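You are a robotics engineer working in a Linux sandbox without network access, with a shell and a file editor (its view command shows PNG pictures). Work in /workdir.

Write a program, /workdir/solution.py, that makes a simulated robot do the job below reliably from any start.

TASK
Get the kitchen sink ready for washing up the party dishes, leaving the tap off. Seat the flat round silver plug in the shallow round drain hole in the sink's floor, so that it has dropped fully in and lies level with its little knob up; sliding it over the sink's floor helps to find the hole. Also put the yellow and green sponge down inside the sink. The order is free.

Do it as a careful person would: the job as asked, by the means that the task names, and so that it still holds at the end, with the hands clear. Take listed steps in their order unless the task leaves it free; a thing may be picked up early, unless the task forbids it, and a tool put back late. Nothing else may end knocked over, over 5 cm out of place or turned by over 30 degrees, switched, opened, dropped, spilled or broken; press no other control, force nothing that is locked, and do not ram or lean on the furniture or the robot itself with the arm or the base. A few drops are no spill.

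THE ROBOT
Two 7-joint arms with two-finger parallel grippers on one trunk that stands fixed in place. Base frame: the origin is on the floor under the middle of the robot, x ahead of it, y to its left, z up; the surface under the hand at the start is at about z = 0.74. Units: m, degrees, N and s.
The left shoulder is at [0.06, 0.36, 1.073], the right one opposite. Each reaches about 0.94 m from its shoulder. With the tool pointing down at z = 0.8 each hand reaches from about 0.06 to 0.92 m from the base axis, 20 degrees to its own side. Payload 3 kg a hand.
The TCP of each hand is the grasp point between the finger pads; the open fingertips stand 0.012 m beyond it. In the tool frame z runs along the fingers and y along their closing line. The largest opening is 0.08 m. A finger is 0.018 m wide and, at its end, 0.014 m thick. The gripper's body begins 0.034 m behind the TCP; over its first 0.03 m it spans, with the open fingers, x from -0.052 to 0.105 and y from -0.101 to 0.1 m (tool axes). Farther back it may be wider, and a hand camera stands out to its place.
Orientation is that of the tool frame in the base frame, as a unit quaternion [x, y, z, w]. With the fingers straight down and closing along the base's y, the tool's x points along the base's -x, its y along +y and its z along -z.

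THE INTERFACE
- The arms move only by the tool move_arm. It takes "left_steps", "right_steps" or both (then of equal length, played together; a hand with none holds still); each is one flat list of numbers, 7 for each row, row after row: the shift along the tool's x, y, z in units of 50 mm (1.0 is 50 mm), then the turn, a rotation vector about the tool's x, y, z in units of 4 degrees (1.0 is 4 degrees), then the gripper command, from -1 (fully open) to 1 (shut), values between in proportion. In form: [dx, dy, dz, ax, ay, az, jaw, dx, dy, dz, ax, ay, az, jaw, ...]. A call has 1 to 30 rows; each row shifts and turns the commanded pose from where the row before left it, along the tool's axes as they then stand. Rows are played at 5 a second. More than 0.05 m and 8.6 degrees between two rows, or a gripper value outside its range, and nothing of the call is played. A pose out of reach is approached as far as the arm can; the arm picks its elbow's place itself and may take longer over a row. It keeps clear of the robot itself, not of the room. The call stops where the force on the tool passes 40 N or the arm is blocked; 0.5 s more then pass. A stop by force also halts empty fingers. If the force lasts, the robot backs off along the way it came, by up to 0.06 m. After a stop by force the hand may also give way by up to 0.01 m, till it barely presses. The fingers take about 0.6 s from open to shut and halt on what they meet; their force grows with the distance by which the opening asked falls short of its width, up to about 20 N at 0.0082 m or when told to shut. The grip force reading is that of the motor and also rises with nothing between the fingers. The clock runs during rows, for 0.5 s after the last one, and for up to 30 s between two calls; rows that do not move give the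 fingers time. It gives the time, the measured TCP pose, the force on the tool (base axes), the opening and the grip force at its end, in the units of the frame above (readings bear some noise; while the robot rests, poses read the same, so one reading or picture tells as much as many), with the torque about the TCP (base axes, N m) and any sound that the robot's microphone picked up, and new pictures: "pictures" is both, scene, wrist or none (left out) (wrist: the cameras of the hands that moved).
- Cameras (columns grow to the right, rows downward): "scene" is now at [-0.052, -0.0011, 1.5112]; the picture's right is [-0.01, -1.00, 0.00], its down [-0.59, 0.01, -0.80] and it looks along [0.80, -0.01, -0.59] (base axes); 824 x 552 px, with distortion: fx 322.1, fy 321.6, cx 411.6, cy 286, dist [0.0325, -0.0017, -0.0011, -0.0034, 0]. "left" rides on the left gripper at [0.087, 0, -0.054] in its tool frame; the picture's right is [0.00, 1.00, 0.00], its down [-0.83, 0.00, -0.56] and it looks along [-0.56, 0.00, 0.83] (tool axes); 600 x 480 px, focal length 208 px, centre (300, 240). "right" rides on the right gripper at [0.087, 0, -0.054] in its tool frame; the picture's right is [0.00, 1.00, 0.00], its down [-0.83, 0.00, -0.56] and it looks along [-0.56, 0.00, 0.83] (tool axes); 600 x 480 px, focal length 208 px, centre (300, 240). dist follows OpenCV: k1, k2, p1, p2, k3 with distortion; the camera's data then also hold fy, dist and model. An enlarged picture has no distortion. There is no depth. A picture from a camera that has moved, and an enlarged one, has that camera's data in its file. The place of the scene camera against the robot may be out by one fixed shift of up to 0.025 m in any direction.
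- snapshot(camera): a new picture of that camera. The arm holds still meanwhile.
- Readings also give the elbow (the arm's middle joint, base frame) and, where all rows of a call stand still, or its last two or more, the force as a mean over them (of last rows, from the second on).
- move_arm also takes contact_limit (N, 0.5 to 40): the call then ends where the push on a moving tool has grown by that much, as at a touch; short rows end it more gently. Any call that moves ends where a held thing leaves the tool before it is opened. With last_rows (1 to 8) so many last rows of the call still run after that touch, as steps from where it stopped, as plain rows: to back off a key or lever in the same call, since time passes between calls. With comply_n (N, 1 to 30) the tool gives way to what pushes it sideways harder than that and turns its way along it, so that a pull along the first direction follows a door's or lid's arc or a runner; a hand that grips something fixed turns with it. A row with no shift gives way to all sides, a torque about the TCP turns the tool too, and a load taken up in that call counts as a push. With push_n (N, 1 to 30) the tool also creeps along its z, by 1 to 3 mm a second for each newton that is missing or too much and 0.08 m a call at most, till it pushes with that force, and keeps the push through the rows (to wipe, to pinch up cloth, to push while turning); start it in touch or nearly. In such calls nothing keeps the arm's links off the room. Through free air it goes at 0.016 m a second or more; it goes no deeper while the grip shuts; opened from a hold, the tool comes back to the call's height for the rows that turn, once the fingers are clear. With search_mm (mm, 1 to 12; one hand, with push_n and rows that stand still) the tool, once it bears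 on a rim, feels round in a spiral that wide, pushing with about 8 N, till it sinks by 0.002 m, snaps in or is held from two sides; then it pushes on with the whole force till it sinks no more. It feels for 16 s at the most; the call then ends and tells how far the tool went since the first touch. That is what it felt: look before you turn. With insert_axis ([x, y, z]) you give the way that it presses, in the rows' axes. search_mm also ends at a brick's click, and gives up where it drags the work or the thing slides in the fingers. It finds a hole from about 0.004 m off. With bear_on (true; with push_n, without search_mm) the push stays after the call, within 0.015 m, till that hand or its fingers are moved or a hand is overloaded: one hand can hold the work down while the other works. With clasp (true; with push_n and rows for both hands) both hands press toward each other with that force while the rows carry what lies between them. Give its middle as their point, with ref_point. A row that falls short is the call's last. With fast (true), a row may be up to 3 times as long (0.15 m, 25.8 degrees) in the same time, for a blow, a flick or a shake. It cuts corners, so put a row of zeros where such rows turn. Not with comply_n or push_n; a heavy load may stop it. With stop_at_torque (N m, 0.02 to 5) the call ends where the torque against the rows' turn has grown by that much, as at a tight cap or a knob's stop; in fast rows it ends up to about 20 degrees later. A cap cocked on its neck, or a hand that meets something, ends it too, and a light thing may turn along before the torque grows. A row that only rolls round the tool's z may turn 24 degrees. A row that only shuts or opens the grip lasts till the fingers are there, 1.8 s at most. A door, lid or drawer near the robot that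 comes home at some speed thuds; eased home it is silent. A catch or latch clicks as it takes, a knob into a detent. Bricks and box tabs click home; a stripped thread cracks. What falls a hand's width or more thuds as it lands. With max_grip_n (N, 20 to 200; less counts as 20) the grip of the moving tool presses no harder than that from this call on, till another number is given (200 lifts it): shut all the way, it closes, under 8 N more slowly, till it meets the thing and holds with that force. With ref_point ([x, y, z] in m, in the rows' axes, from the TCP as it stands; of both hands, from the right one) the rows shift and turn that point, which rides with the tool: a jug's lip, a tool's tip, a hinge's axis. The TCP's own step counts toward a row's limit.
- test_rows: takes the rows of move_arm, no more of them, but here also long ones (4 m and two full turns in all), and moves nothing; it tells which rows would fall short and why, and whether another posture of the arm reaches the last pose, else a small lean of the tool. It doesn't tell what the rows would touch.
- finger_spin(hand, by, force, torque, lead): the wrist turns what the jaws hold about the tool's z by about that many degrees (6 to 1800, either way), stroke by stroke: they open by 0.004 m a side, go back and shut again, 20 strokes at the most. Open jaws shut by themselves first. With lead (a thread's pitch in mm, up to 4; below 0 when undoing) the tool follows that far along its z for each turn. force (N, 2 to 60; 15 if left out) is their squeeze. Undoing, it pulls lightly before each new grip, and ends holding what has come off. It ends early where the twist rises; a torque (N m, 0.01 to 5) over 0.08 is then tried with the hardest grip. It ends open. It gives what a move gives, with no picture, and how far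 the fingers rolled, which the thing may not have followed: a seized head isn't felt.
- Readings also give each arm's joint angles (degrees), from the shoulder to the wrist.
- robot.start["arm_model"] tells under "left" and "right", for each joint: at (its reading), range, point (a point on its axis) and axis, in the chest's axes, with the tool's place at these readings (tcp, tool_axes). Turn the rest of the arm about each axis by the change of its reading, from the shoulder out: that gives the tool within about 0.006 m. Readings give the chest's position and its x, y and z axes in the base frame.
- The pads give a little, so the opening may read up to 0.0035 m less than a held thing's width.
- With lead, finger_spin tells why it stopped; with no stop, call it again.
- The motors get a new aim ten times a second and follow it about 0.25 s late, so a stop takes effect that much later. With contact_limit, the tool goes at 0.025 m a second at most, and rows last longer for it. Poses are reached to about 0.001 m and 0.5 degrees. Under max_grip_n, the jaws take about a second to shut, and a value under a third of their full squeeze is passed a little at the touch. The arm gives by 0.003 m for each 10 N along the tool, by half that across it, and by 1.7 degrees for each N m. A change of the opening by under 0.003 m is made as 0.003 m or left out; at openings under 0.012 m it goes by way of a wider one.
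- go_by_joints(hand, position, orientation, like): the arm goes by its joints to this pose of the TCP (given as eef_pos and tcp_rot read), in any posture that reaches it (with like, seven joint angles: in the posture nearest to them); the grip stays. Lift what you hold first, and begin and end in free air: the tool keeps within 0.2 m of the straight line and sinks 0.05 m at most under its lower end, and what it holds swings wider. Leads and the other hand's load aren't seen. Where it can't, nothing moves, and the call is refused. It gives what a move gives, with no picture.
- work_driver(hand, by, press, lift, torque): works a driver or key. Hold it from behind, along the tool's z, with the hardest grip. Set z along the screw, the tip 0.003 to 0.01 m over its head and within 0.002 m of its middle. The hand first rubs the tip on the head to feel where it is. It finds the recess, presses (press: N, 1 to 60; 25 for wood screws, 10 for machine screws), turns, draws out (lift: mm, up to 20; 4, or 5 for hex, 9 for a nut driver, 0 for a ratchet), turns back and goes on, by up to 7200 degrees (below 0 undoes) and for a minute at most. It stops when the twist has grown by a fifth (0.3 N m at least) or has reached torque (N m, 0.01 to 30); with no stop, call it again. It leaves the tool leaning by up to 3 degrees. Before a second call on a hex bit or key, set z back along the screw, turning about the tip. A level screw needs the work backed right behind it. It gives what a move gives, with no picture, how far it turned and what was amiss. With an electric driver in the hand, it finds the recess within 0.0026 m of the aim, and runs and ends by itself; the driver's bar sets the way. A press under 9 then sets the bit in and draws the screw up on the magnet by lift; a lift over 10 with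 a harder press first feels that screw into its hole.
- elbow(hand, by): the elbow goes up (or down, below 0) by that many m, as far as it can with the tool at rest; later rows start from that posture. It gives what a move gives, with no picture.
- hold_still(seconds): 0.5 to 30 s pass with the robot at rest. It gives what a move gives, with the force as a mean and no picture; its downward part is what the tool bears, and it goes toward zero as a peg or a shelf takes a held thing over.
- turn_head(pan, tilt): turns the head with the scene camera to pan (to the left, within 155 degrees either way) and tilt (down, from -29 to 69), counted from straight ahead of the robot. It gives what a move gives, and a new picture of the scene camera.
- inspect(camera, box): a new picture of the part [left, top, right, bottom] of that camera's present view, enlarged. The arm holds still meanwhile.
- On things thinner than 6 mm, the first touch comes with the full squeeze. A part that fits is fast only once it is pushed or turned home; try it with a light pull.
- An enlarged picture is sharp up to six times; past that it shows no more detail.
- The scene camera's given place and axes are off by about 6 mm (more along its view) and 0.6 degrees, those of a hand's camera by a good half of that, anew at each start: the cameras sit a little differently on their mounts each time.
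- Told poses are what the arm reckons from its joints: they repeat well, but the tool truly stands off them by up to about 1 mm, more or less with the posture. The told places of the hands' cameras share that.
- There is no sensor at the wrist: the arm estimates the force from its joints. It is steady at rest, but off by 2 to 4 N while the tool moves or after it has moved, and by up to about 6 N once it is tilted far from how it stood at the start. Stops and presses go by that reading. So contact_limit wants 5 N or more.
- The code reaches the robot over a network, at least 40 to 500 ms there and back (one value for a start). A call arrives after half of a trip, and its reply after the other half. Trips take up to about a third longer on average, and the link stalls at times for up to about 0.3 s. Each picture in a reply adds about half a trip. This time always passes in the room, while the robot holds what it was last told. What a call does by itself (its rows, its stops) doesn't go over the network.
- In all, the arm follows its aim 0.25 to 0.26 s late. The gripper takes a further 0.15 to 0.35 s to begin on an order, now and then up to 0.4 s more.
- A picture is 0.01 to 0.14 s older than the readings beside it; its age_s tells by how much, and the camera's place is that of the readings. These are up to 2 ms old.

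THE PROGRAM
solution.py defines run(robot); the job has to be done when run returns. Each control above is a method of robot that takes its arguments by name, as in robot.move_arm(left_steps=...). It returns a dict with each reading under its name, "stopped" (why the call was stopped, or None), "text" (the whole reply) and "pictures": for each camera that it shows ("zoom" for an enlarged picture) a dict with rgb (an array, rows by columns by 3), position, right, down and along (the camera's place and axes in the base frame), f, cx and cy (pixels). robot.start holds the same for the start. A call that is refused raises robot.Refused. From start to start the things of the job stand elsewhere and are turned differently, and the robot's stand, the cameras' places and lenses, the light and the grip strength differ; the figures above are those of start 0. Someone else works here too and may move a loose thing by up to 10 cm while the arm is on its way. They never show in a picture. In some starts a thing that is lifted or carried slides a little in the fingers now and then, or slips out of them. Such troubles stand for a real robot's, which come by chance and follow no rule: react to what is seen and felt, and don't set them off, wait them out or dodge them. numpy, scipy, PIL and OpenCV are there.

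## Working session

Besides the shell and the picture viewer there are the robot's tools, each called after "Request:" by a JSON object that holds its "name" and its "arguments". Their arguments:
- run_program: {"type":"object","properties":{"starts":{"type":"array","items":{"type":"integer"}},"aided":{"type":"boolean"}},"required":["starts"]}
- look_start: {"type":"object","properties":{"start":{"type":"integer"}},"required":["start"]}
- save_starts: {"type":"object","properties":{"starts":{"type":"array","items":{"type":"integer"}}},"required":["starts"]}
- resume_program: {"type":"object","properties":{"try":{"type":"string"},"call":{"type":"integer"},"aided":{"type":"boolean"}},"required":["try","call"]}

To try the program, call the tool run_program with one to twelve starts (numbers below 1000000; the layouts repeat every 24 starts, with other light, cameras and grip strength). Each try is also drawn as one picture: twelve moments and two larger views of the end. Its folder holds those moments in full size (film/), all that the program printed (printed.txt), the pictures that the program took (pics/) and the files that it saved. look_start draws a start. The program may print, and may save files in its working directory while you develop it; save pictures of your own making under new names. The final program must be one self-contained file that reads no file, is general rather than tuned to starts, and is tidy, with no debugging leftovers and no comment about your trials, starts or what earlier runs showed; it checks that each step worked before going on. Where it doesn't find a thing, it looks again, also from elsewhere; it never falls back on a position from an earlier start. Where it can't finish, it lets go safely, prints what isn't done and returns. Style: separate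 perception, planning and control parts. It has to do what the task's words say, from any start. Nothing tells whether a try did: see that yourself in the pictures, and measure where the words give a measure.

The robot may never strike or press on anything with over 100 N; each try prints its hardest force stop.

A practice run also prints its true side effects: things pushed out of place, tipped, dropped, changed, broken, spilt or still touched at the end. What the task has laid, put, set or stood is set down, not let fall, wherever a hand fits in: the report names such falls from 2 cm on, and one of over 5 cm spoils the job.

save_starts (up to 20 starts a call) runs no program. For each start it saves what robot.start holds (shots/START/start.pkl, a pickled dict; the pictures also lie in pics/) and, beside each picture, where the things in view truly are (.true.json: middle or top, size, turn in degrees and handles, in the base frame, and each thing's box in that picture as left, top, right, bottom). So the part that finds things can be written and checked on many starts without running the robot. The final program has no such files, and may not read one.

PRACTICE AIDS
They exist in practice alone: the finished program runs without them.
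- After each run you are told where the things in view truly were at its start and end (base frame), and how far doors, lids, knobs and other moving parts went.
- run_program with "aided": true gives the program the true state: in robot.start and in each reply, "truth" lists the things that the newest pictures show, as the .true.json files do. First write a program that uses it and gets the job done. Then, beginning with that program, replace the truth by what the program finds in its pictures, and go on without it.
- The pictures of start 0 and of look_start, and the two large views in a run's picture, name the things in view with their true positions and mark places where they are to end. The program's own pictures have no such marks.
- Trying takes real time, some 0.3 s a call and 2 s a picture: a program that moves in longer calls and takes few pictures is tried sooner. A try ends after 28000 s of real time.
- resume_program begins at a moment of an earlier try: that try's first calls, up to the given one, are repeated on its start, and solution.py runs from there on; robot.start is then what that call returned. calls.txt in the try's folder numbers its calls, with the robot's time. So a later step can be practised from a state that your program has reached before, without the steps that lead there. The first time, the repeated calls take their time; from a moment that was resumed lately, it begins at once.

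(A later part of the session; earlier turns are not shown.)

Request:
{"name": "run_program", "arguments": {"starts": [66,69], "aided": true}}

```text
start 66: the program ran to its end; ended at 330 s after 170 calls; force stops 0; side effects: none; picture: runs/016_start66/film.png
truly, at the start (base frame, m): plug middle [0.931, -0.047, 0.923], turned 98.0 degrees; kitchen sink plug hole top [0.823, -0.39, 0.74], turned -90.0 degrees; sponge middle [0.778, 0.208, 0.926]; sink bowl inside top [0.793, -0.39, 0.74], turned -90.0 degrees; induction plate heat dial middle [0.577, 0.36, 0.947], turned to 210.0 degrees (shut 210.0, open 0.0); saucepan lid middle [0.773, 0.44, 1.09], turned -150.0 degrees; saucepan middle [0.701, 0.398, 1.024], turned -150.0 degrees; induction plate middle [0.753, 0.44, 0.942], turned -90.0 degrees; top left drawer middle [0.725, 0.303, 0.778], slid to 0.0 (shut 0.0, open 0.475); dish cloth middle [0.958, 0.11, 0.913], its own corners [[0.882, 0.187, 0.911], [0.881, 0.18, 0.913], [0.885, 0.181, 0.914], [0.889, 0.184, 0.916]], 27% lying open
truly, at the end (base frame, m): plug middle [0.824, -0.389, 0.753], turned 107.0 degrees; kitchen sink plug hole top [0.823, -0.39, 0.74], turned -90.0 degrees; sponge middle [0.787, -0.523, 0.756]; sink bowl inside top [0.793, -0.39, 0.74], turned -90.0 degrees; induction plate heat dial middle [0.577, 0.36, 0.947], turned to 210.0 degrees (shut 210.0, open 0.0)
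truly, parts that move: induction plate heat dial turns from 210 (shut) to 0 (open) degrees: 210 at the start, 210 to 210 on the way, 210 at the end; top left drawer slides from 0 (shut) to 475 (open) mm: 0 at the start, 0 to 0 on the way, 0 at the end; tap lever turns from 0 (shut) to 40 (open) degrees: 0 at the start, 0 to 0 on the way, 0 at the end; tap spout turns from 0 (shut) to 60 (open) degrees: 60 at the start, 60 to 60 on the way, 60 at the end; second left drawer slides from 0 (shut) to 475 (open) mm: 0 at the start, 0 to 0 on the way, 0 at the end; right sink cupboard door turns from 0 (shut) to 94 (open) degrees: 0 at the start, 0 to 0 on the way, 0 at the end
Trying the plug again: it is no longer where it was seen.
Trying the sponge again: the fingertips did not find it.
Trying the sponge again: the fingertips did not find it.
The plug is seated in the drain and the sponge lies in the sink.

start 69: the program ran to its end; ended at 243 s after 106 calls; force stops 0; side effects: none; picture: runs/016_start69/film.png
truly, at the start (base frame, m): plug middle [0.622, 0.021, 0.923], turned 173.0 degrees; kitchen sink plug hole top [0.823, -0.39, 0.74], turned -90.0 degrees; sponge middle [0.83, 0.201, 0.926]; sink bowl inside top [0.793, -0.39, 0.74], turned -90.0 degrees; induction plate heat dial middle [0.577, 0.36, 0.947], turned to 210.0 degrees (shut 210.0, open 0.0); saucepan lid middle [0.773, 0.44, 1.09], turned -150.0 degrees; saucepan middle [0.701, 0.398, 1.024], turned -150.0 degrees; induction plate middle [0.753, 0.44, 0.942], turned -90.0 degrees
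truly, at the end (base frame, m): plug middle [0.823, -0.389, 0.753], turned 166.0 degrees; kitchen sink plug hole top [0.823, -0.39, 0.74], turned -90.0 degrees; sponge middle [0.792, -0.525, 0.756]; sink bowl inside top [0.793, -0.39, 0.74], turned -90.0 degrees; induction plate heat dial middle [0.577, 0.36, 0.947], turned to 210.0 degrees (shut 210.0, open 0.0)
truly, parts that move: induction plate heat dial turns from 210 (shut) to 0 (open) degrees: 210 at the start, 210 to 210 on the way, 210 at the end; tap lever turns from 0 (shut) to 40 (open) degrees: 0 at the start, 0 to 0 on the way, 0 at the end; tap spout turns from 0 (shut) to 60 (open) degrees: 60 at the start, 60 to 60 on the way, 60 at the end; top left drawer slides from 0 (shut) to 475 (open) mm: 0 at the start, 0 to 0 on the way, 0 at the end; second left drawer slides from 0 (shut) to 475 (open) mm: 0 at the start, 0 to 0 on the way, 0 at the end; right sink cupboard door turns from 0 (shut) to 94 (open) degrees: 0 at the start, 0 to 0 on the way, 0 at the end
Trying the sponge again: the fingertips did not find it.
Trying the sponge again: the fingertips did not find it.
The plug is seated in the drain and the sponge lies in the sink.
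```

```bash
cd /workdir && ls && cat build.sh && wc -l src/*.py && cat src/a_head.py
```

```text
build.sh
dev
pics
runs
shots
solution.py
src
src_v1
start0
tab.py
#!/bin/bash
# build.sh [final|log|truth]
cd /workdir
cat src/a_head.py src/b_see.py src/c_plan.py src/d_do.py > solution.py
case $1 in
 log) sed 's/@TRUTH@/False/' src/z_hook.py >> solution.py;;
 truth) sed 's/@TRUTH@/True/' src/z_hook.py >> solution.py;;
esac
python3 -c "import solution" && wc -l solution.py
  127 src/a_head.py
  289 src/b_see.py
  358 src/c_plan.py
  413 src/d_do.py
   73 src/z_hook.py
 1260 total
"""Get the kitchen sink ready: seat the plug in the drain and set the sponge down in the bowl.

The head camera finds the sink, the hand cameras measure everything that is touched. A thing
that the hand at the sink cannot take upright is first brought to a free spot on the worktop.
Lengths are in metres and angles in degrees, in the base frame unless said otherwise.
"""
from dataclasses import dataclass, replace
from itertools import product

import cv2
import numpy as np
from scipy.optimize import minimize
from scipy.spatial.transform import Rotation

# The sink unit, in its own frame: from the middle of the bowl, u toward the wall, v to the left.
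WORKTOP_Z = 0.91
FLOOR_Z = 0.74
WORKTOP_FRONT, WALL = -0.32, 0.29
BOWL_HALF = np.array([0.173, 0.218])
BOWL_CORNER = 0.04
RIM_FRONT, RIM_BACK, RIM_SIDE = -0.215, 0.28, 0.265
DRAIN_UV = np.array([0.03, 0.0])
DRAIN_RADIUS = 0.045
DRAIN_RINGS = [(0.01, 0.018), (0.0205, 0.0285), (0.031, 0.039)]  # bright, black and bright while it is open
TAP_PIPES = np.array([[[0.235, 0.0, 0.91], [0.235, 0.0, 1.26]],
                      [[0.235, 0.0, 1.26], [0.14, -0.165, 1.26]],
                      [[0.14, -0.165, 1.26], [0.14, -0.165, 1.15]],
                      [[0.235, -0.06, 0.96], [0.235, -0.06, 1.09]]])
TAP_RADIUS = 0.025

# The things to be handled.
PLUG, SPONGE = "plug", "sponge"
PLUG_RADIUS, PLUG_HEIGHT = 0.034, 0.027
PLUG_CIRCLES = [(PLUG_RADIUS, 0.002), (0.028, 0.005), (0.009, 0.024)]  # radius and height: edge, shoulder, knob
SPONGE_SIZES = [(0.092, 0.062, 0.032), (0.092, 0.032, 0.062), (0.062, 0.032, 0.092)]  # as it may lie


# ------------------------------------------------------------------------------------------------
# Geometry
# ------------------------------------------------------------------------------------------------

def heading(angle):
    """The horizontal unit vector at this angle from the base's x."""
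    return np.array([np.cos(np.radians(angle)), np.sin(np.radians(angle))])


def bearing(vector):
    return float(np.degrees(np.arctan2(vector[1], vector[0])))


def plane_axes(angle):
    """The two horizontal axes, as rows, of a frame turned by this angle."""
    return np.array([heading(angle), heading(angle + 90)])


def lifted(xy, z):
    xy = np.asarray(xy, float)
    return np.concatenate([xy, np.full(xy.shape[:-1] + (1,), z)], axis=-1)


def distance(a, b):
    return np.linalg.norm(np.asarray(a) - b, axis=-1)


def segment_distance(points, a, b):
    share = np.clip((points - a) @ (b - a) / max((b - a) @ (b - a), 1e-9), 0, 1)
    return distance(points, a + share[..., None] * (b - a))


@dataclass(frozen=True)
class Sink:
    centre: np.ndarray
    yaw: float

    @property
    def drain(self):
        return self.world(DRAIN_UV)

    def world(self, uv):
        return self.centre + np.asarray(uv) @ plane_axes(self.yaw)

    def local(self, xy):
        return (np.asarray(xy) - self.centre) @ plane_axes(self.yaw).T

    def with_drain_at(self, xy):
        return replace(self, centre=self.centre + xy - self.drain)

    def inside_bowl(self, xy):
        """How far inside the bowl's walls these points are; below zero outside."""
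        over = np.abs(self.local(xy)) - (BOWL_HALF - BOWL_CORNER)
        return BOWL_CORNER - np.linalg.norm(np.maximum(over, 0), axis=-1) - np.minimum(over.max(-1), 0)

    def inside_rim(self, xy):
        """How far inside the outer edge of the steel rim these points are."""
        u, v = np.moveaxis(self.local(xy), -1, 0)
        return np.minimum(np.minimum(u - RIM_FRONT, RIM_BACK - u), RIM_SIDE - np.abs(v))

    def inside_worktop(self, xy):
        """How far these points are from the worktop's front edge and from the wall."""
        u = self.local(xy)[..., 0]
        return np.minimum(u - WORKTOP_FRONT, WALL - u)

    def surface(self, xy):
        return FLOOR_Z if self.inside_bowl(xy) > 0 else WORKTOP_Z


@dataclass(frozen=True)
class Thing:
    kind: str
    xy: np.ndarray
    base: float  # height of the surface that it lies on
    size: tuple  # length, width, height
    yaw: float = 0.0  # of its length

    @property
    def radius(self):
        return PLUG_RADIUS if self.kind == PLUG else np.hypot(*self.size[:2]) / 2

    @property
    def in_bowl(self):
        return self.base == FLOOR_Z

    def corners(self):
        outline = self.xy + np.array(list(product((-0.5, 0.5), repeat=2))) * self.size[:2] @ plane_axes(self.yaw)
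        return np.vstack([lifted(outline, self.base), lifted(outline, self.base + self.size[2])])
```

```bash
cd /workdir && cat src/d_do.py
```

```text
# ------------------------------------------------------------------------------------------------
# Control
# ------------------------------------------------------------------------------------------------

OPEN, HALF_OPEN, SHUT = -1.0, 0.0, 1.0
ROWS_PER_CALL, ROW_SHIFT, ROW_TURN = 30, 0.05, 4.0
FAST, SLOW, CREEP = 0.04, 0.01, 0.003  # length of a row
TOUCH_FORCE, GUARD_FORCE = 6, 12
HELD_WIDTH = {PLUG: (0.014, 0.025), SPONGE: (0.004, 0.07)}
SEAT_AIM, SEAT_TOLERANCE = 0.002, 0.004
ATTEMPTS = 10


class Mishap(Exception):
    """A step did not go as planned; the thing has to be looked for and taken anew."""


class Slip(Mishap):
    """The thing left the fingers."""


class Arm:
    """Moves one arm through poses and keeps track of the pose that it was last told."""

    def __init__(self, robot, side):
        self.robot, self.side = robot, side
        self.reading = robot.start
        self.jaw = OPEN
        self.aim = self.measured

    @property
    def measured(self):
        return np.array(self.reading[self.side + "_eef_pos"]), Rotation.from_quat(self.reading[self.side + "_tcp_rot"])

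    @property
    def pose(self):
        position, rotation = self.aim
        _, across, along = rotation.as_matrix().T
        yaw = bearing(across) - 90
        pitch = np.degrees(np.arctan2(along[:2] @ heading(yaw), -along[2]))
        return arm_pose(self.side, position, yaw, pitch)

    @property
    def width(self):
        return self.reading[self.side + "_gripper_width"]

    def _path(self, route, length, angle):
        return [pose for a, b in zip([self.pose] + route, route) for pose in a.steps_to(b, length, angle)]

    def _rows(self, path):
        rows, (position, rotation) = [], self.aim
        for pose in path:
            shift = rotation.inv().apply(pose.position - position)
            turn = (rotation.inv() * pose.rotation).as_rotvec(degrees=True)
            rows += [*(shift / ROW_SHIFT), *(turn / ROW_TURN), self.jaw]
            position, rotation = pose.position, pose.rotation
        return {self.side + "_steps": [float(value) for value in rows]}

    def can_follow(self, route):
        path = self._path(route, 0.25, 60)[:ROWS_PER_CALL]
        return "every row is in reach" in self.robot.test_rows(**self._rows(path))["text"]

    def _play(self, route, length, **options):
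        """Follow the route; returns why the arm stopped short, or None."""
        path = self._path(route, length, 7)
        for first in range(0, len(path), ROWS_PER_CALL):
            part = path[first:first + ROWS_PER_CALL]
            self.reading = self.robot.move_arm(**self._rows(part), **options)
            self.aim = part[-1].position, part[-1].rotation
            stopped = self.reading["stopped"]
            if stopped or distance(self.measured[0], self.aim[0]) > 0.003:
                self.aim = self.measured
            if stopped and "left the tool" in stopped:
                raise Slip("it slipped out of the fingers")
            if stopped:
                return stopped
        return None

    def move(self, route, length=FAST):
        """Follow the route and make sure that the hand got to its end."""
        for _ in range(2):
            stopped = self._play(route, length)
            if stopped:
                raise Mishap(stopped)
            if distance(self.measured[0], route[-1].position) < 0.003:
                return
            route = route[-1:]
        if distance(self.measured[0], route[-1].position) > 0.01:
            raise Mishap("the arm fell short")

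    def feel(self, goal, force=TOUCH_FORCE, length=CREEP):
        """Go toward the goal until something resists twice at the same place; tells whether it did."""
        last = None
        for _ in range(6):
            if not self._play([goal], length, contact_limit=force):
                return False
            if last is not None and distance(self.measured[0], last) < 0.002:
                break
            last = self.measured[0]
        return True

    def approach(self, goal):
        """Go to the goal warily, and come back a little where something is in the way."""
        start = self.pose
        if self.feel(goal, GUARD_FORCE, SLOW) and distance(self.pose.position, goal.position) > 0.005:
            self.move(self.pose.steps_to(start, 0.03, 360)[:1] or [start], SLOW)
            raise Mishap("something is in the hand's way")

    def set_jaw(self, jaw):
        if jaw != self.jaw:
            self.jaw = jaw
            self.reading = self.robot.move_arm(**{self.side + "_steps": [0.0] * 6 + [jaw]})

    def _own_parts(self):
        """The corners of the fingers and of the gripper's body, which its camera sees."""
        position, rotation = self.measured
        finger = [(-0.004, 0.017), (0.019, 0.017), (-0.004, -0.05), (0.033, -0.05)]
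        parts = [[[x, sign * (self.width / 2 + y), z] for x in (-0.015, 0.015) for y, z in finger] for sign in (-1, 1)]
        parts.append(list(product((-0.05, 0.034), (-0.11, 0.11), (-0.03, -0.06))))
        return [position + rotation.apply(part) for part in parts]

    def look(self):
        return View(self.robot.snapshot(camera=self.side)["pictures"][self.side], self._own_parts())

    def look_closely(self, view, points):
        """An enlarged picture of the part of the view that holds these points."""
        pixels = np.clip(view.project(points), 0, np.array(view.open.shape[::-1]) - 1)
        box = [int(value) for value in (*pixels.min(0), *pixels.max(0))]
        return View(self.robot.inspect(camera=self.side, box=box)["pictures"]["zoom"], self._own_parts())


def square(xy, half, z):
    return lifted(xy + half * np.array(list(product((-1, 1), repeat=2))), z)


class Job:
    """Looks, plans and acts until the plug and the sponge are seen where they belong."""

    def __init__(self, robot):
        self.robot = robot
        self.arms = {side: Arm(robot, side) for side in SIDES}
        self.planner = None
        self.expected = {}  # where each thing was last seen or let go
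        self.fallen = set()

    # Getting about

    def rest(self, side):
        arm, goal = self.arms[side], Planner.rest_pose(side)
        if distance(arm.pose.position, goal.position) < 0.01:
            return
        if self.planner:
            arm.move(self.planner.empty_route(side, arm.pose, goal))
        else:
            arm.move([pulled_in(side, arm.pose.at_height(goal.z)), goal])

    def use(self, side):
        """This side's arm, once the other one is out of its way."""
        self.rest(SIDES[1 - SIDES.index(side)])
        return self.arms[side]

    def travel(self, side, goal):
        arm = self.use(side)
        arm.move(self.planner.empty_route(side, arm.pose, goal))
        return arm

    # Looking

    def find_bearings(self):
        """Find the sink, and a first hint of the things, with the head; then measure the drain."""
        for side in SIDES:
            self.rest(side)
        for pan in (None, -25, 25, 0):
            reply = self.robot.snapshot(camera="scene") if pan is None else self.robot.turn_head(pan=pan, tilt=38)
            view = View(reply["pictures"]["scene"])
            sink = find_sink(view)
            if sink is None:
                continue
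            self.planner = Planner(sink)
            for kind, find in ((PLUG, find_plug), (SPONGE, find_sponge)):
                thing = find(view, sink, sink.centre, 0.75, False)
                self.expected[kind] = thing.xy if thing else sink.centre
            if self.look_into_bowl(0.07):
                return True
        return False

    def note(self, found, in_bowl):
        things = self.planner.things
        for kind, thing in found.items():
            if thing:
                things[kind], self.expected[kind] = thing, thing.xy
            elif kind in things and things[kind].in_bowl == in_bowl:
                del things[kind]

    def pick_out_plug(self, arm, view, near, reach, in_bowl):
        """Enlarge the places that may show the plug, until one of them does."""
        sink = self.planner.sink
        for spot in plug_spots(view, sink, near, reach, in_bowl, 0.7):
            close = arm.look_closely(view, square(spot, 0.07, FLOOR_Z if in_bowl else WORKTOP_Z))
            plug = find_plug(close, sink, spot, 0.015, in_bowl)
            if plug:
                return plug
        return None

    def look_into_bowl(self, drain_doubt=0.012):
        """Note what lies in the bowl; tells whether the open drain was seen."""
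        planner = self.planner
        arm = self.travel(planner.side, planner.bowl_view_pose())
        arm.set_jaw(OPEN)
        view = arm.look()
        drain = find_drain(arm.look_closely(view, square(planner.sink.drain, drain_doubt + 0.06, FLOOR_Z)),
                           planner.sink, drain_doubt)
        if drain is not None:
            planner.sink = planner.sink.with_drain_at(drain)
        self.note({PLUG: self.pick_out_plug(arm, view, planner.sink.centre, 0.26, True),
                   SPONGE: find_sponge(view, planner.sink, planner.sink.centre, 0.26, True)}, True)
        return drain is not None

    def look_at_worktop(self, spot):
        planner = self.planner
        arm = self.travel(*planner.worktop_view_pose(spot))
        arm.set_jaw(OPEN)
        view = arm.look()
        found = {}
        if not planner.lies_in_bowl(PLUG):
            found[PLUG] = self.pick_out_plug(arm, view, spot, 0.35, False)
        if not planner.lies_in_bowl(SPONGE):
            found[SPONGE] = find_sponge(view, planner.sink, spot, 0.35, False)
        self.note(found, False)
        planner.worktop = WorktopMap(view, planner.sink, spot, [thing for thing in found.values() if thing])

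    def locate(self, kind):
        """Look where the thing should be, then in the bowl and along the worktop."""
        planner = self.planner
        expected = self.expected[kind]
        for spot in [expected] + sorted(planner.search_spots(), key=lambda spot: distance(spot, expected)):
            planner.things.pop(kind, None)
            if planner.sink.inside_bowl(spot) > 0:
                self.look_into_bowl()
            else:
                self.look_at_worktop(spot)
            if kind in planner.things:
                return planner.things[kind]
        return None

    def is_home(self, kind):
        thing = self.planner.things.get(kind)
        if thing is None or not thing.in_bowl:
            return False
        off_drain = distance(thing.xy, self.planner.sink.drain)
        return off_drain < SEAT_TOLERANCE if kind == PLUG else off_drain > PLUG_RADIUS + thing.size[1] / 2

    # Handling

    def reach_for(self, arm, thing, move):
        """Bring the hand over the thing; returns the thing and the move as seen from there."""
        hover = pulled_in(arm.side, move.contact.raised(HOVER), SPAN_MAX - 0.002)
        route = self.planner.empty_route(arm.side, arm.pose, hover)
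        high = [pose for pose in route if pose.z > TRAVEL_Z - 0.01]
        if thing.in_bowl:
            arm.move(route)
        else:
            arm.move(high or [arm.pose])
            arm.approach(hover)
        seen = find_again(arm.look(), self.planner.sink, thing)
        if seen is None or distance(seen.xy, thing.xy) > 0.02 or abs(turn_between(thing, seen)) > 15:
            raise Mishap("it is no longer where it was seen")
        rise = grip_height(seen) - grip_height(thing)
        contact = move.contact.shifted(seen.xy - thing.xy).raised(rise)
        if move.gripped:
            contact = replace(contact, yaw=contact.yaw + turn_between(thing, seen))
        arm.move([contact.at_height(contact.z + 0.035)], SLOW)
        return seen, replace(move, contact=contact, goal=move.goal.raised(rise))

    def grip(self, arm, thing, pose):
        arm.approach(pose.raised(0.007) if thing.kind == PLUG else pose)
        if not lies_in_place(arm.look(), self.planner.sink, thing):
            raise Mishap("it is no longer between the fingers")
        if thing.kind == PLUG:
            arm.set_jaw(HALF_OPEN)
            arm.feel(pose.raised(-0.004))
            arm.move([arm.pose.raised(0.0012)])
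        arm.set_jaw(SHUT)
        self.check_hold(arm, thing)

    @staticmethod
    def check_hold(arm, thing):
        least, most = HELD_WIDTH[thing.kind]
        if not least < arm.width < most:
            raise Slip("the fingers do not hold it")

    @staticmethod
    def set_down(arm, pose):
        arm.feel(arm.pose.at_height(pose.z - 0.006))

    def seat(self, arm):
        """Press the plug home and let go; while it is seen off the drain's middle, slide it by that much."""
        for slides_left in (2, 1, 0):
            held = arm.pose
            arm.feel(held.raised(-0.005), GUARD_FORCE)
            self.let_go(arm)
            if not slides_left:
                return
            self.look_into_bowl()
            plug = self.planner.things.get(PLUG)
            if plug is None or not SEAT_AIM < distance(plug.xy, self.planner.sink.drain) < 0.015:
                return
            self.travel(arm.side, held.raised(0.035))
            self.grip(arm, plug, held)
            arm.move([arm.pose.shifted(self.planner.sink.drain - plug.xy)], CREEP)

    def carry(self, arm, thing, move):
        self.grip(arm, thing, move.contact)
        route = self.planner.carry_route(thing, move)
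        try:
            arm.move(route[:1], SLOW)
            self.check_hold(arm, thing)
            arm.move(route[1:] or route)
            self.check_hold(arm, thing)
        except Slip:
            self.fallen.add(thing.kind)
            raise
        except Mishap:
            arm.move([arm.pose.at_height(max(arm.pose.z, route[0].z)), route[0]], SLOW)
            self.set_down(arm, move.contact)
            raise
        self.set_down(arm, move.goal)
        self.fallen.discard(thing.kind)
        if move.final and thing.kind == PLUG:
            self.seat(arm)

    @staticmethod
    def drag(arm, thing, move):
        if not arm.feel(move.contact.raised(-0.005)):
            raise Mishap("the fingertips did not find it")
        pressed = arm.pose.raised(-0.0015 if thing.kind == PLUG else -0.004)
        arm.move([pressed, pressed.shifted(move.goal.xy - move.contact.xy)], SLOW)

    def choose(self, thing):
        """The best planned move that the robot's own kinematics can follow."""
        planner = self.planner
        for move in planner.moves(thing):
            arm = self.use(move.side)
            onward = planner.carry_route(thing, move) if move.gripped else []
            if arm.can_follow(planner.empty_route(move.side, arm.pose, move.contact) + onward + [move.goal]):
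                return move
        return None

    def handle(self, thing, move):
        arm = self.use(move.side)
        arm.set_jaw(OPEN)
        try:
            thing, move = self.reach_for(arm, thing, move)
            if move.gripped:
                self.carry(arm, thing, move)
            else:
                arm.set_jaw(SHUT)
                self.drag(arm, thing, move)
                arm.move([arm.pose.raised(0.035)], SLOW)
        finally:
            self.expected[thing.kind] = arm.pose.xy
            self.let_go(arm)

    @staticmethod
    def let_go(arm):
        arm.set_jaw(OPEN)
        arm.move([pulled_in(arm.side, arm.pose.raised(0.04), SPAN_MAX - 0.002)], SLOW)

    def bring_home(self, kind):
        for _ in range(ATTEMPTS):
            try:
                thing = self.locate(kind)
                if thing is None:
                    print(f"The {kind} is nowhere to be seen.")
                    return
                if self.is_home(kind) and kind not in self.fallen:
                    return
                move = self.choose(thing)
                if move is None:
                    print(f"Neither hand can get at the {kind}.")
                    return
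                self.handle(thing, move)
            except Mishap as mishap:
                print(f"Trying the {kind} again: {mishap}.")

    def work(self):
        """Returns what is left undone."""
        undone = [PLUG, SPONGE]
        if self.find_bearings():
            for _ in range(2):
                for kind in undone:
                    self.bring_home(kind)
                self.look_into_bowl()
                undone = [kind for kind in (PLUG, SPONGE) if not self.is_home(kind)]
                if not undone:
                    break
        return undone


def turn_between(before, after):
    """How far a thing's length has turned."""
    return (after.yaw - before.yaw + 90) % 180 - 90


def run(robot):
    job = Job(robot)
    undone = job.work()
    for side in SIDES:
        job.rest(side)
    for kind in undone:
        print("Not done:", "the plug is not seated in the drain." if kind == PLUG else "the sponge is not in the sink.")
    if not undone:
        print("The plug is seated in the drain and the sponge lies in the sink.")
```

```bash
cd /workdir && cat src/c_plan.py
```

```text
# ------------------------------------------------------------------------------------------------
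# Planning
# ------------------------------------------------------------------------------------------------

SIDES = ("left", "right")
SHOULDER = {"left": np.array([0.06, 0.36, 1.073]), "right": np.array([0.06, -0.36, 1.073])}
INWARD = {"left": -1, "right": 1}
UPPER_ARM, FOREARM, WRIST_OFFSET, HAND_LENGTH = 0.3266, 0.3928, 0.088, 0.207
SPAN_MIN, SPAN_EASY, SPAN_MAX = 0.22, 0.695, 0.719  # from shoulder to wrist
YAW_MIDDLE, YAW_PLAY = 45, 155  # the last joint's range, counted inward from the arm's bearing
FINGERTIP, FINGER_HALF_WIDTH, FINGER_OUTSIDE = 0.012, 0.009, 0.054

# Balls (x, y, z, radius) that enclose the gripper, its camera and the wrist, in the tool frame.
HAND_BALLS = np.array(
    [[0, y, z, radius] for z, radius in ((-0.052, 0.022), (-0.08, 0.028))
     for y in np.linspace(radius - 0.102, 0.102 - radius, 7)]
    + [[-0.038, 0, -0.06, 0.018], [0.087, 0, -0.055, 0.022], [0.055, 0, -0.08, 0.015]]
    + [[0, 0, z, 0.05] for z in (-0.14, -0.2, -0.25)])

CLUTTER_TOP = 1.14  # nothing on the worktop is taken to be taller
TRAVEL_Z = 1.2
ABOVE_RIM_Z = 1.0
HOVER = 0.06
LEAST_GAP, GOOD_GAP = 0.008, 0.05
PITCHES = (0, 10, -10, 20, -20, 30, -30, 40, -40, 45, -45, 50, -50)
DRAG_STROKE = 0.08
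DETOUR_COST, DRAG_COST = 0.06, 0.15  # costs are counted like missing clearance


@dataclass(frozen=True)
class Pose:
    """The hand points down with its camera opposite to yaw, then pitches its fingers toward yaw."""
    position: np.ndarray
    yaw: float
    pitch: float = 0.0

    @property
    def rotation(self):
        return Rotation.from_euler("yz", [180 - self.pitch, self.yaw], degrees=True)

    @property
    def xy(self):
        return self.position[:2]

    @property
    def z(self):
        return self.position[2]

    def at_height(self, z):
        return replace(self, position=lifted(self.xy, z))

    def raised(self, height):
        return self.at_height(self.z + height)

    def shifted(self, offset):
        return replace(self, position=lifted(self.xy + offset, self.z))

    def steps_to(self, goal, length, angle):
        """Evenly spaced poses up to the goal, at most this far and this much turned from each other."""
        turn = np.array([goal.yaw - self.yaw, goal.pitch - self.pitch])
        count = int(np.ceil(max(distance(goal.position, self.position) / length, np.linalg.norm(turn) / angle)))
        return [Pose(self.position + share * (goal.position - self.position), *([self.yaw, self.pitch] + share * turn))
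                for share in np.arange(1, count + 1) / max(count, 1)]


@dataclass(frozen=True)
class Move:
    """One handling of a thing: gripped or dragged at contact, and let go at goal."""
    side: str
    contact: Pose
    goal: Pose
    gripped: bool
    final: bool


def arm_bearing(side, xy):
    return bearing(xy - SHOULDER[side][:2])


def yaw_strain(side, xy, yaw):
    """How far this yaw turns the last joint from the middle of its range."""
    return yaw - arm_bearing(side, xy) - INWARD[side] * YAW_MIDDLE


def arm_pose(side, position, yaw, pitch=0.0):
    """The pose with its yaw counted the way that the arm's last joint has to turn."""
    return Pose(position, yaw - 360 * np.round(yaw_strain(side, position[:2], yaw) / 360), pitch)


def wrist_point(side, pose):
    along = pose.rotation.as_matrix()[:, 2]
    outward = lifted(heading(arm_bearing(side, pose.xy - HAND_LENGTH * along[:2])), 0)
    outward -= (outward @ along) * along
    return pose.position - HAND_LENGTH * along - WRIST_OFFSET * outward / np.linalg.norm(outward)


def span(side, pose):
    return distance(wrist_point(side, pose), SHOULDER[side])


def in_reach(side, pose):
    return SPAN_MIN < span(side, pose) < SPAN_MAX + 0.002 and abs(yaw_strain(side, pose.xy, pose.yaw)) < YAW_PLAY


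def pulled_in(side, pose, limit=SPAN_EASY):
    """The pose, drawn toward the shoulder until the arm reaches it with ease."""
    while span(side, pose) > limit:
        pose = pose.shifted(-0.005 * heading(arm_bearing(side, pose.xy)))
    return pose


def arm_balls(side, pose):
    """Balls that enclose the wrist and the forearm, with the elbow up."""
    wrist = wrist_point(side, pose)
    length = min(distance(wrist, SHOULDER[side]), SPAN_MAX)
    back = (SHOULDER[side] - wrist) / distance(wrist, SHOULDER[side])
    left = lifted(heading(arm_bearing(side, wrist[:2]) + 90), 0)
    rise = np.arccos(np.clip((FOREARM ** 2 + length ** 2 - UPPER_ARM ** 2) / (2 * FOREARM * length), -1, 1))
    rise += np.radians(12)  # the forearm's axis passes above the elbow
    forearm = np.cos(rise) * back + np.sin(rise) * np.cross(left, back)
    balls = [[*(wrist + share * forearm), 0.055] for share in (0, 0.07, 0.14, 0.21, 0.28)]
    return np.array(balls + [[*(wrist + INWARD[side] * 0.085 * left + share * forearm), 0.045] for share in (0, 0.07)])


def hand_balls(pose):
    return np.column_stack([pose.position + pose.rotation.apply(HAND_BALLS[:, :3]), HAND_BALLS[:, 3]])


def shortfall(value, wanted):
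    return np.maximum(wanted - value, 0)


def grip_height(thing):
    return 0.02 if thing.kind == PLUG else max(0.019, thing.size[2] - 0.025)


def cheapest(options):
    """Pairs of a cost and a choice, sorted by their cost."""
    return sorted(options, key=lambda option: option[0])


class Planner:
    """Chooses hand poses and routes from what is known of the sink, the worktop and the things."""

    def __init__(self, sink):
        self.sink = sink
        self.side = min(SIDES, key=lambda side: distance(SHOULDER[side][:2], sink.drain))
        self.worktop = None
        self.things = {}

    # Clearance

    def fixture_gap(self, balls):
        xy, z = balls[:, :2], balls[:, 2]
        local = np.column_stack([self.sink.local(xy), z])
        beside = np.maximum(self.sink.inside_bowl(xy), WORKTOP_FRONT - local[:, 0])
        above = z - WORKTOP_Z - 0.003
        worktop = np.where(beside > 0, np.hypot(beside, np.maximum(above, 0)), above)
        tap = np.min([segment_distance(local, *pipe) for pipe in TAP_PIPES], axis=0) - TAP_RADIUS
        return (np.min([worktop, z - FLOOR_Z, WALL - local[:, 0], tap], axis=0) - balls[:, 3]).min()

    def clutter_gap(self, balls):
        if self.worktop is None:
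            return GOOD_GAP
        return (np.maximum(self.worktop.to_tall(balls[:, :2]), balls[:, 2] - CLUTTER_TOP) - balls[:, 3]).min()

    def gap(self, side, pose):
        hand = hand_balls(pose)
        return min(self.fixture_gap(np.vstack([hand, arm_balls(side, pose)])), self.clutter_gap(hand))

    def route_gap(self, side, route):
        poses = [pose for a, b in zip(route, route[1:]) for pose in a.steps_to(b, 0.02, 10)]
        return min(self.gap(side, pose) for pose in poses + route[-1:])

    def neighbour_gap(self, kind, xy):
        """How far these points are from the other thing."""
        gaps = [distance(xy, other.xy) - other.radius for other in self.things.values() if other.kind != kind]
        return gaps[0] if gaps else np.ones(np.shape(xy)[:-1])

    def finger_gap(self, kind, pose):
        """The room that the open fingertips have beside the thing."""
        tips = pose.xy + np.outer([-1, 1], (FINGER_OUTSIDE - FINGER_HALF_WIDTH) * heading(pose.yaw + 90))
        gap = self.neighbour_gap(kind, tips)
        if self.worktop is not None:
            gap = np.minimum(gap, self.worktop.to_covered(tips))
        return gap.min() - FINGER_HALF_WIDTH

    def cost(self, side, pose):
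        """How awkward a pose is; infinite where the arm cannot take it."""
        if not in_reach(side, pose):
            return np.inf
        gap = self.gap(side, pose)
        if gap < LEAST_GAP:
            return np.inf
        return (1.5 * shortfall(gap, GOOD_GAP) + 0.2 * shortfall(self.clutter_gap(arm_balls(side, pose)), 0)
                + 2 * shortfall(SPAN_EASY, span(side, pose)) + 0.0005 * abs(pose.pitch)
                + 0.0002 * shortfall(100, abs(yaw_strain(side, pose.xy, pose.yaw))))

    def open_hand_cost(self, side, pose, kind):
        gap = self.finger_gap(kind, pose)
        return self.cost(side, pose) + shortfall(gap, 0.025) if gap > 0 else np.inf

    # Places to look from and to rest at

    @staticmethod
    def rest_pose(side):
        return Pose(np.array([0.36, -0.42 * INWARD[side], 1.27]), 0.0)

    def bowl_view_pose(self):
        xy = self.sink.world([-0.03, 0.0])
        return pulled_in(self.side, Pose(lifted(xy, ABOVE_RIM_Z), arm_bearing(self.side, xy)))

    def worktop_view_pose(self, target):
        """The side and the pose from which a hand camera overlooks this part of the worktop."""
        reaches = {side: distance(SHOULDER[side][:2], target) for side in SIDES}
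        side = self.side if reaches[self.side] < 0.8 else min(SIDES, key=reaches.get)
        yaw = arm_bearing(side, target)
        xy = SHOULDER[side][:2] + max(reaches[side] - 0.08, 0.3) * heading(yaw)
        u, v = self.sink.local(xy)
        return side, pulled_in(side, Pose(lifted(self.sink.world([min(u, -0.05), v]), TRAVEL_Z), yaw))

    def search_spots(self):
        """The bowl and the parts of the worktop that are worth a look."""
        spots = self.sink.world([[0, 0], [-0.22, 0], [-0.08, 0.42], [-0.08, -0.42], [-0.08, 0.75], [-0.08, -0.75]])
        return [spot for spot in spots if min(distance(SHOULDER[side][:2], spot) for side in SIDES) < 1.0]

    # Routes

    def way_up(self, side, pose):
        """From a pose to the height at which the hand travels and turns freely."""
        if pose.z > TRAVEL_Z - 0.01:
            return [pose]
        route = [pose, pulled_in(side, pose.at_height(max(ABOVE_RIM_Z, pose.z)), SPAN_MAX - 0.003)]
        direct = route + [pulled_in(side, route[-1].at_height(TRAVEL_Z))]
        if self.sink.inside_bowl(pose.xy) < 0:
            return direct
        middle = self.bowl_view_pose()
        low = pose.at_height(max(pose.z, FLOOR_Z + 0.1))
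        for start in (route, [pose, low, low.shifted(middle.xy - low.xy)]):
            over = start[-1].shifted(middle.xy - start[-1].xy).at_height(ABOVE_RIM_Z)
            if self.route_gap(side, start + [over]) > min(0.02, self.gap(side, pose) - 0.002):
                break
        return start + [over, pulled_in(side, over.at_height(TRAVEL_Z))]

    def empty_route(self, side, start, goal):
        """Up, across and down again; between poses in or over the bowl, no higher than its rim."""
        up, down = self.way_up(side, start), self.way_up(side, goal)
        if all(len(way) > 1 and self.sink.inside_bowl(way[0].xy) > 0 for way in (up, down)):
            up, down = up[:-1], down[:-1]
        across = [pulled_in(side, pose, SPAN_EASY + 0.005) for pose in up[-1].steps_to(down[-1], 0.2, 35)[:-1]]
        return up[1:] + across + down[::-1]

    def carry_route(self, thing, move):
        """From the grip to a little above the goal, as low as there is room for."""
        side, start, goal = move.side, move.contact, move.goal
        line = np.array([pose.xy for pose in start.steps_to(goal, 0.01, 360)] + [start.xy])
        lift = start.raised(0.025)
        for other in self.things.values():
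            if other.kind != thing.kind and distance(line, other.xy).min() < other.radius + thing.radius + 0.01:
                lift = lift.at_height(max(lift.z, start.z + other.base + other.size[2] + 0.015 - thing.base))
        over, end = goal.at_height(lift.z), goal.raised(0.025)
        routes = [[lift, over, end], [lift, replace(over, yaw=lift.yaw), over, end],
                  [lift] + self.empty_route(side, lift, end)]
        wanted = min(0.02, self.gap(side, start), self.gap(side, goal)) - 0.002
        return next((route for route in routes if self.route_gap(side, route) > wanted), routes[-1])

    def lies_in_bowl(self, kind):
        return kind in self.things and self.things[kind].in_bowl

    # Handling

    @staticmethod
    def grip_poses(side, thing):
        if thing.kind == PLUG:
            yaws = arm_bearing(side, thing.xy) + np.arange(0, 360, 15)
        else:
            yaws = thing.yaw + np.array([0, 180])
        z = thing.base + grip_height(thing)
        return [arm_pose(side, lifted(thing.xy, z + (0.0025 if pitch else 0)), yaw, pitch)
                for yaw, pitch in product(yaws, PITCHES)]

    @staticmethod
    def drag_poses(side, thing, spot):
        """Shut fingertips on the plug's disc beside its knob, or on the near part of the sponge."""
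        poses = []
        for yaw, pitch in product(arm_bearing(side, thing.xy) + np.arange(0, 360, 15), PITCHES):
            if thing.kind == PLUG:
                away = 0.024 * heading(yaw) * (-np.sign(pitch) or np.sign(heading(yaw) @ (spot - thing.xy)) or 1)
                tip = lifted(thing.xy + away, thing.base + 0.0075)
            else:
                tip = lifted(thing.xy + 0.25 * thing.size[1] * heading(bearing(spot - thing.xy)),
                             thing.base + thing.size[2])
            pose = arm_pose(side, tip, yaw, pitch)
            lowest_edge = pose.rotation.apply([np.sign(pitch) * FINGER_HALF_WIDTH, 0, FINGERTIP])
            poses.append(replace(pose, position=tip - lowest_edge))
        return poses

    def final_poses(self, thing):
        """Poses, with their costs, in which the hand at the sink can leave the thing where it belongs."""
        if thing.kind == PLUG:
            spots = [self.sink.drain]
        else:
            spots = self.sink.world(list(product((-0.06, -0.03, 0, 0.03), (-0.13, -0.11, -0.09, 0.09, 0.11, 0.13))))
        options = []
        for spot, yaw in product(spots, self.sink.yaw + np.arange(0, 360, 15)):
            pose = arm_pose(self.side, lifted(spot, FLOOR_Z + grip_height(thing)), yaw)
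            cost = self.open_hand_cost(self.side, pose, thing.kind)
            if thing.kind == SPONGE:
                local = np.abs(plane_axes(yaw) @ (self.sink.drain - spot))
                beside_drain = np.linalg.norm(np.maximum(local - np.array(thing.size[:2]) / 2, 0)) - DRAIN_RADIUS
                cost += 2 * shortfall(beside_drain, 0.03)
            if np.isfinite(cost):
                options.append((cost, pose))
        return options

    def free_spot(self, thing):
        """Where the hand at the sink could take the thing upright, with room all round."""
        if thing.in_bowl:
            spots = self.sink.world(list(product((-0.02, 0.01), np.linspace(-0.07, 0.07, 15))))
            cost = np.zeros(len(spots))
        else:
            spots = self.worktop.patch.xy[::2, ::2].reshape(-1, 2)
            reach = distance(spots, SHOULDER[self.side][:2])
            bare = np.min([self.worktop.to_covered(spots), self.worktop.to_unseen(spots),
                           self.sink.inside_worktop(spots) - 0.02, -self.sink.inside_rim(spots) + 0.02], axis=0)
            cost = (3 * shortfall(bare, 0.08) + shortfall(self.worktop.to_tall(spots), 0.15)
                    + 2 * shortfall(0.75, reach) + 2 * shortfall(reach, 0.38))
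        cost += 2 * shortfall(self.neighbour_gap(thing.kind, spots), 0.09) + 0.1 * distance(spots, thing.xy)
        return spots[np.argmin(cost)]

    def moves(self, thing):
        """The best ways of bringing the thing home, or a step nearer to that, the very best first."""
        finals, spot = self.final_poses(thing), self.free_spot(thing)
        stroke = (spot - thing.xy) * min(1, DRAG_STROKE / max(distance(spot, thing.xy), 1e-6))
        grips, drags = [], []
        for side in SIDES:
            for pose in self.grip_poses(side, thing):
                cost = self.open_hand_cost(side, pose, thing.kind)
                if np.isfinite(cost) and side == self.side and pose.pitch == 0 and finals:
                    extra, goal = cheapest([(extra + 0.0001 * abs(goal.yaw - pose.yaw), goal)
                                            for extra, goal in finals])[0]
                    grips.append((cost + extra - cheapest(finals)[0][0], Move(side, pose, goal, True, True)))
                else:
                    grips += self.shifts(side, pose, spot - thing.xy, cost + DETOUR_COST, True)
            for pose in self.drag_poses(side, thing, spot):
                drags += self.shifts(side, pose, stroke, self.cost(side, pose) + DRAG_COST, False)
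        return [move for _, move in cheapest(cheapest(grips)[:20] + cheapest(drags)[:10])]

    def shifts(self, side, pose, offset, cost, gripped):
        """The move by the whole offset, else by as much of it as the arm can do in this posture."""
        for share in (1, 0.7, 0.4) if np.isfinite(cost) else ():
            goal = pose.shifted(share * offset)
            extra = self.cost(side, goal)
            if np.isfinite(extra) and share * np.linalg.norm(offset) > 0.015:
                return [(cost + 0.3 * extra + 0.1 * (1 - share), Move(side, pose, goal, gripped, False))]
        return []
```

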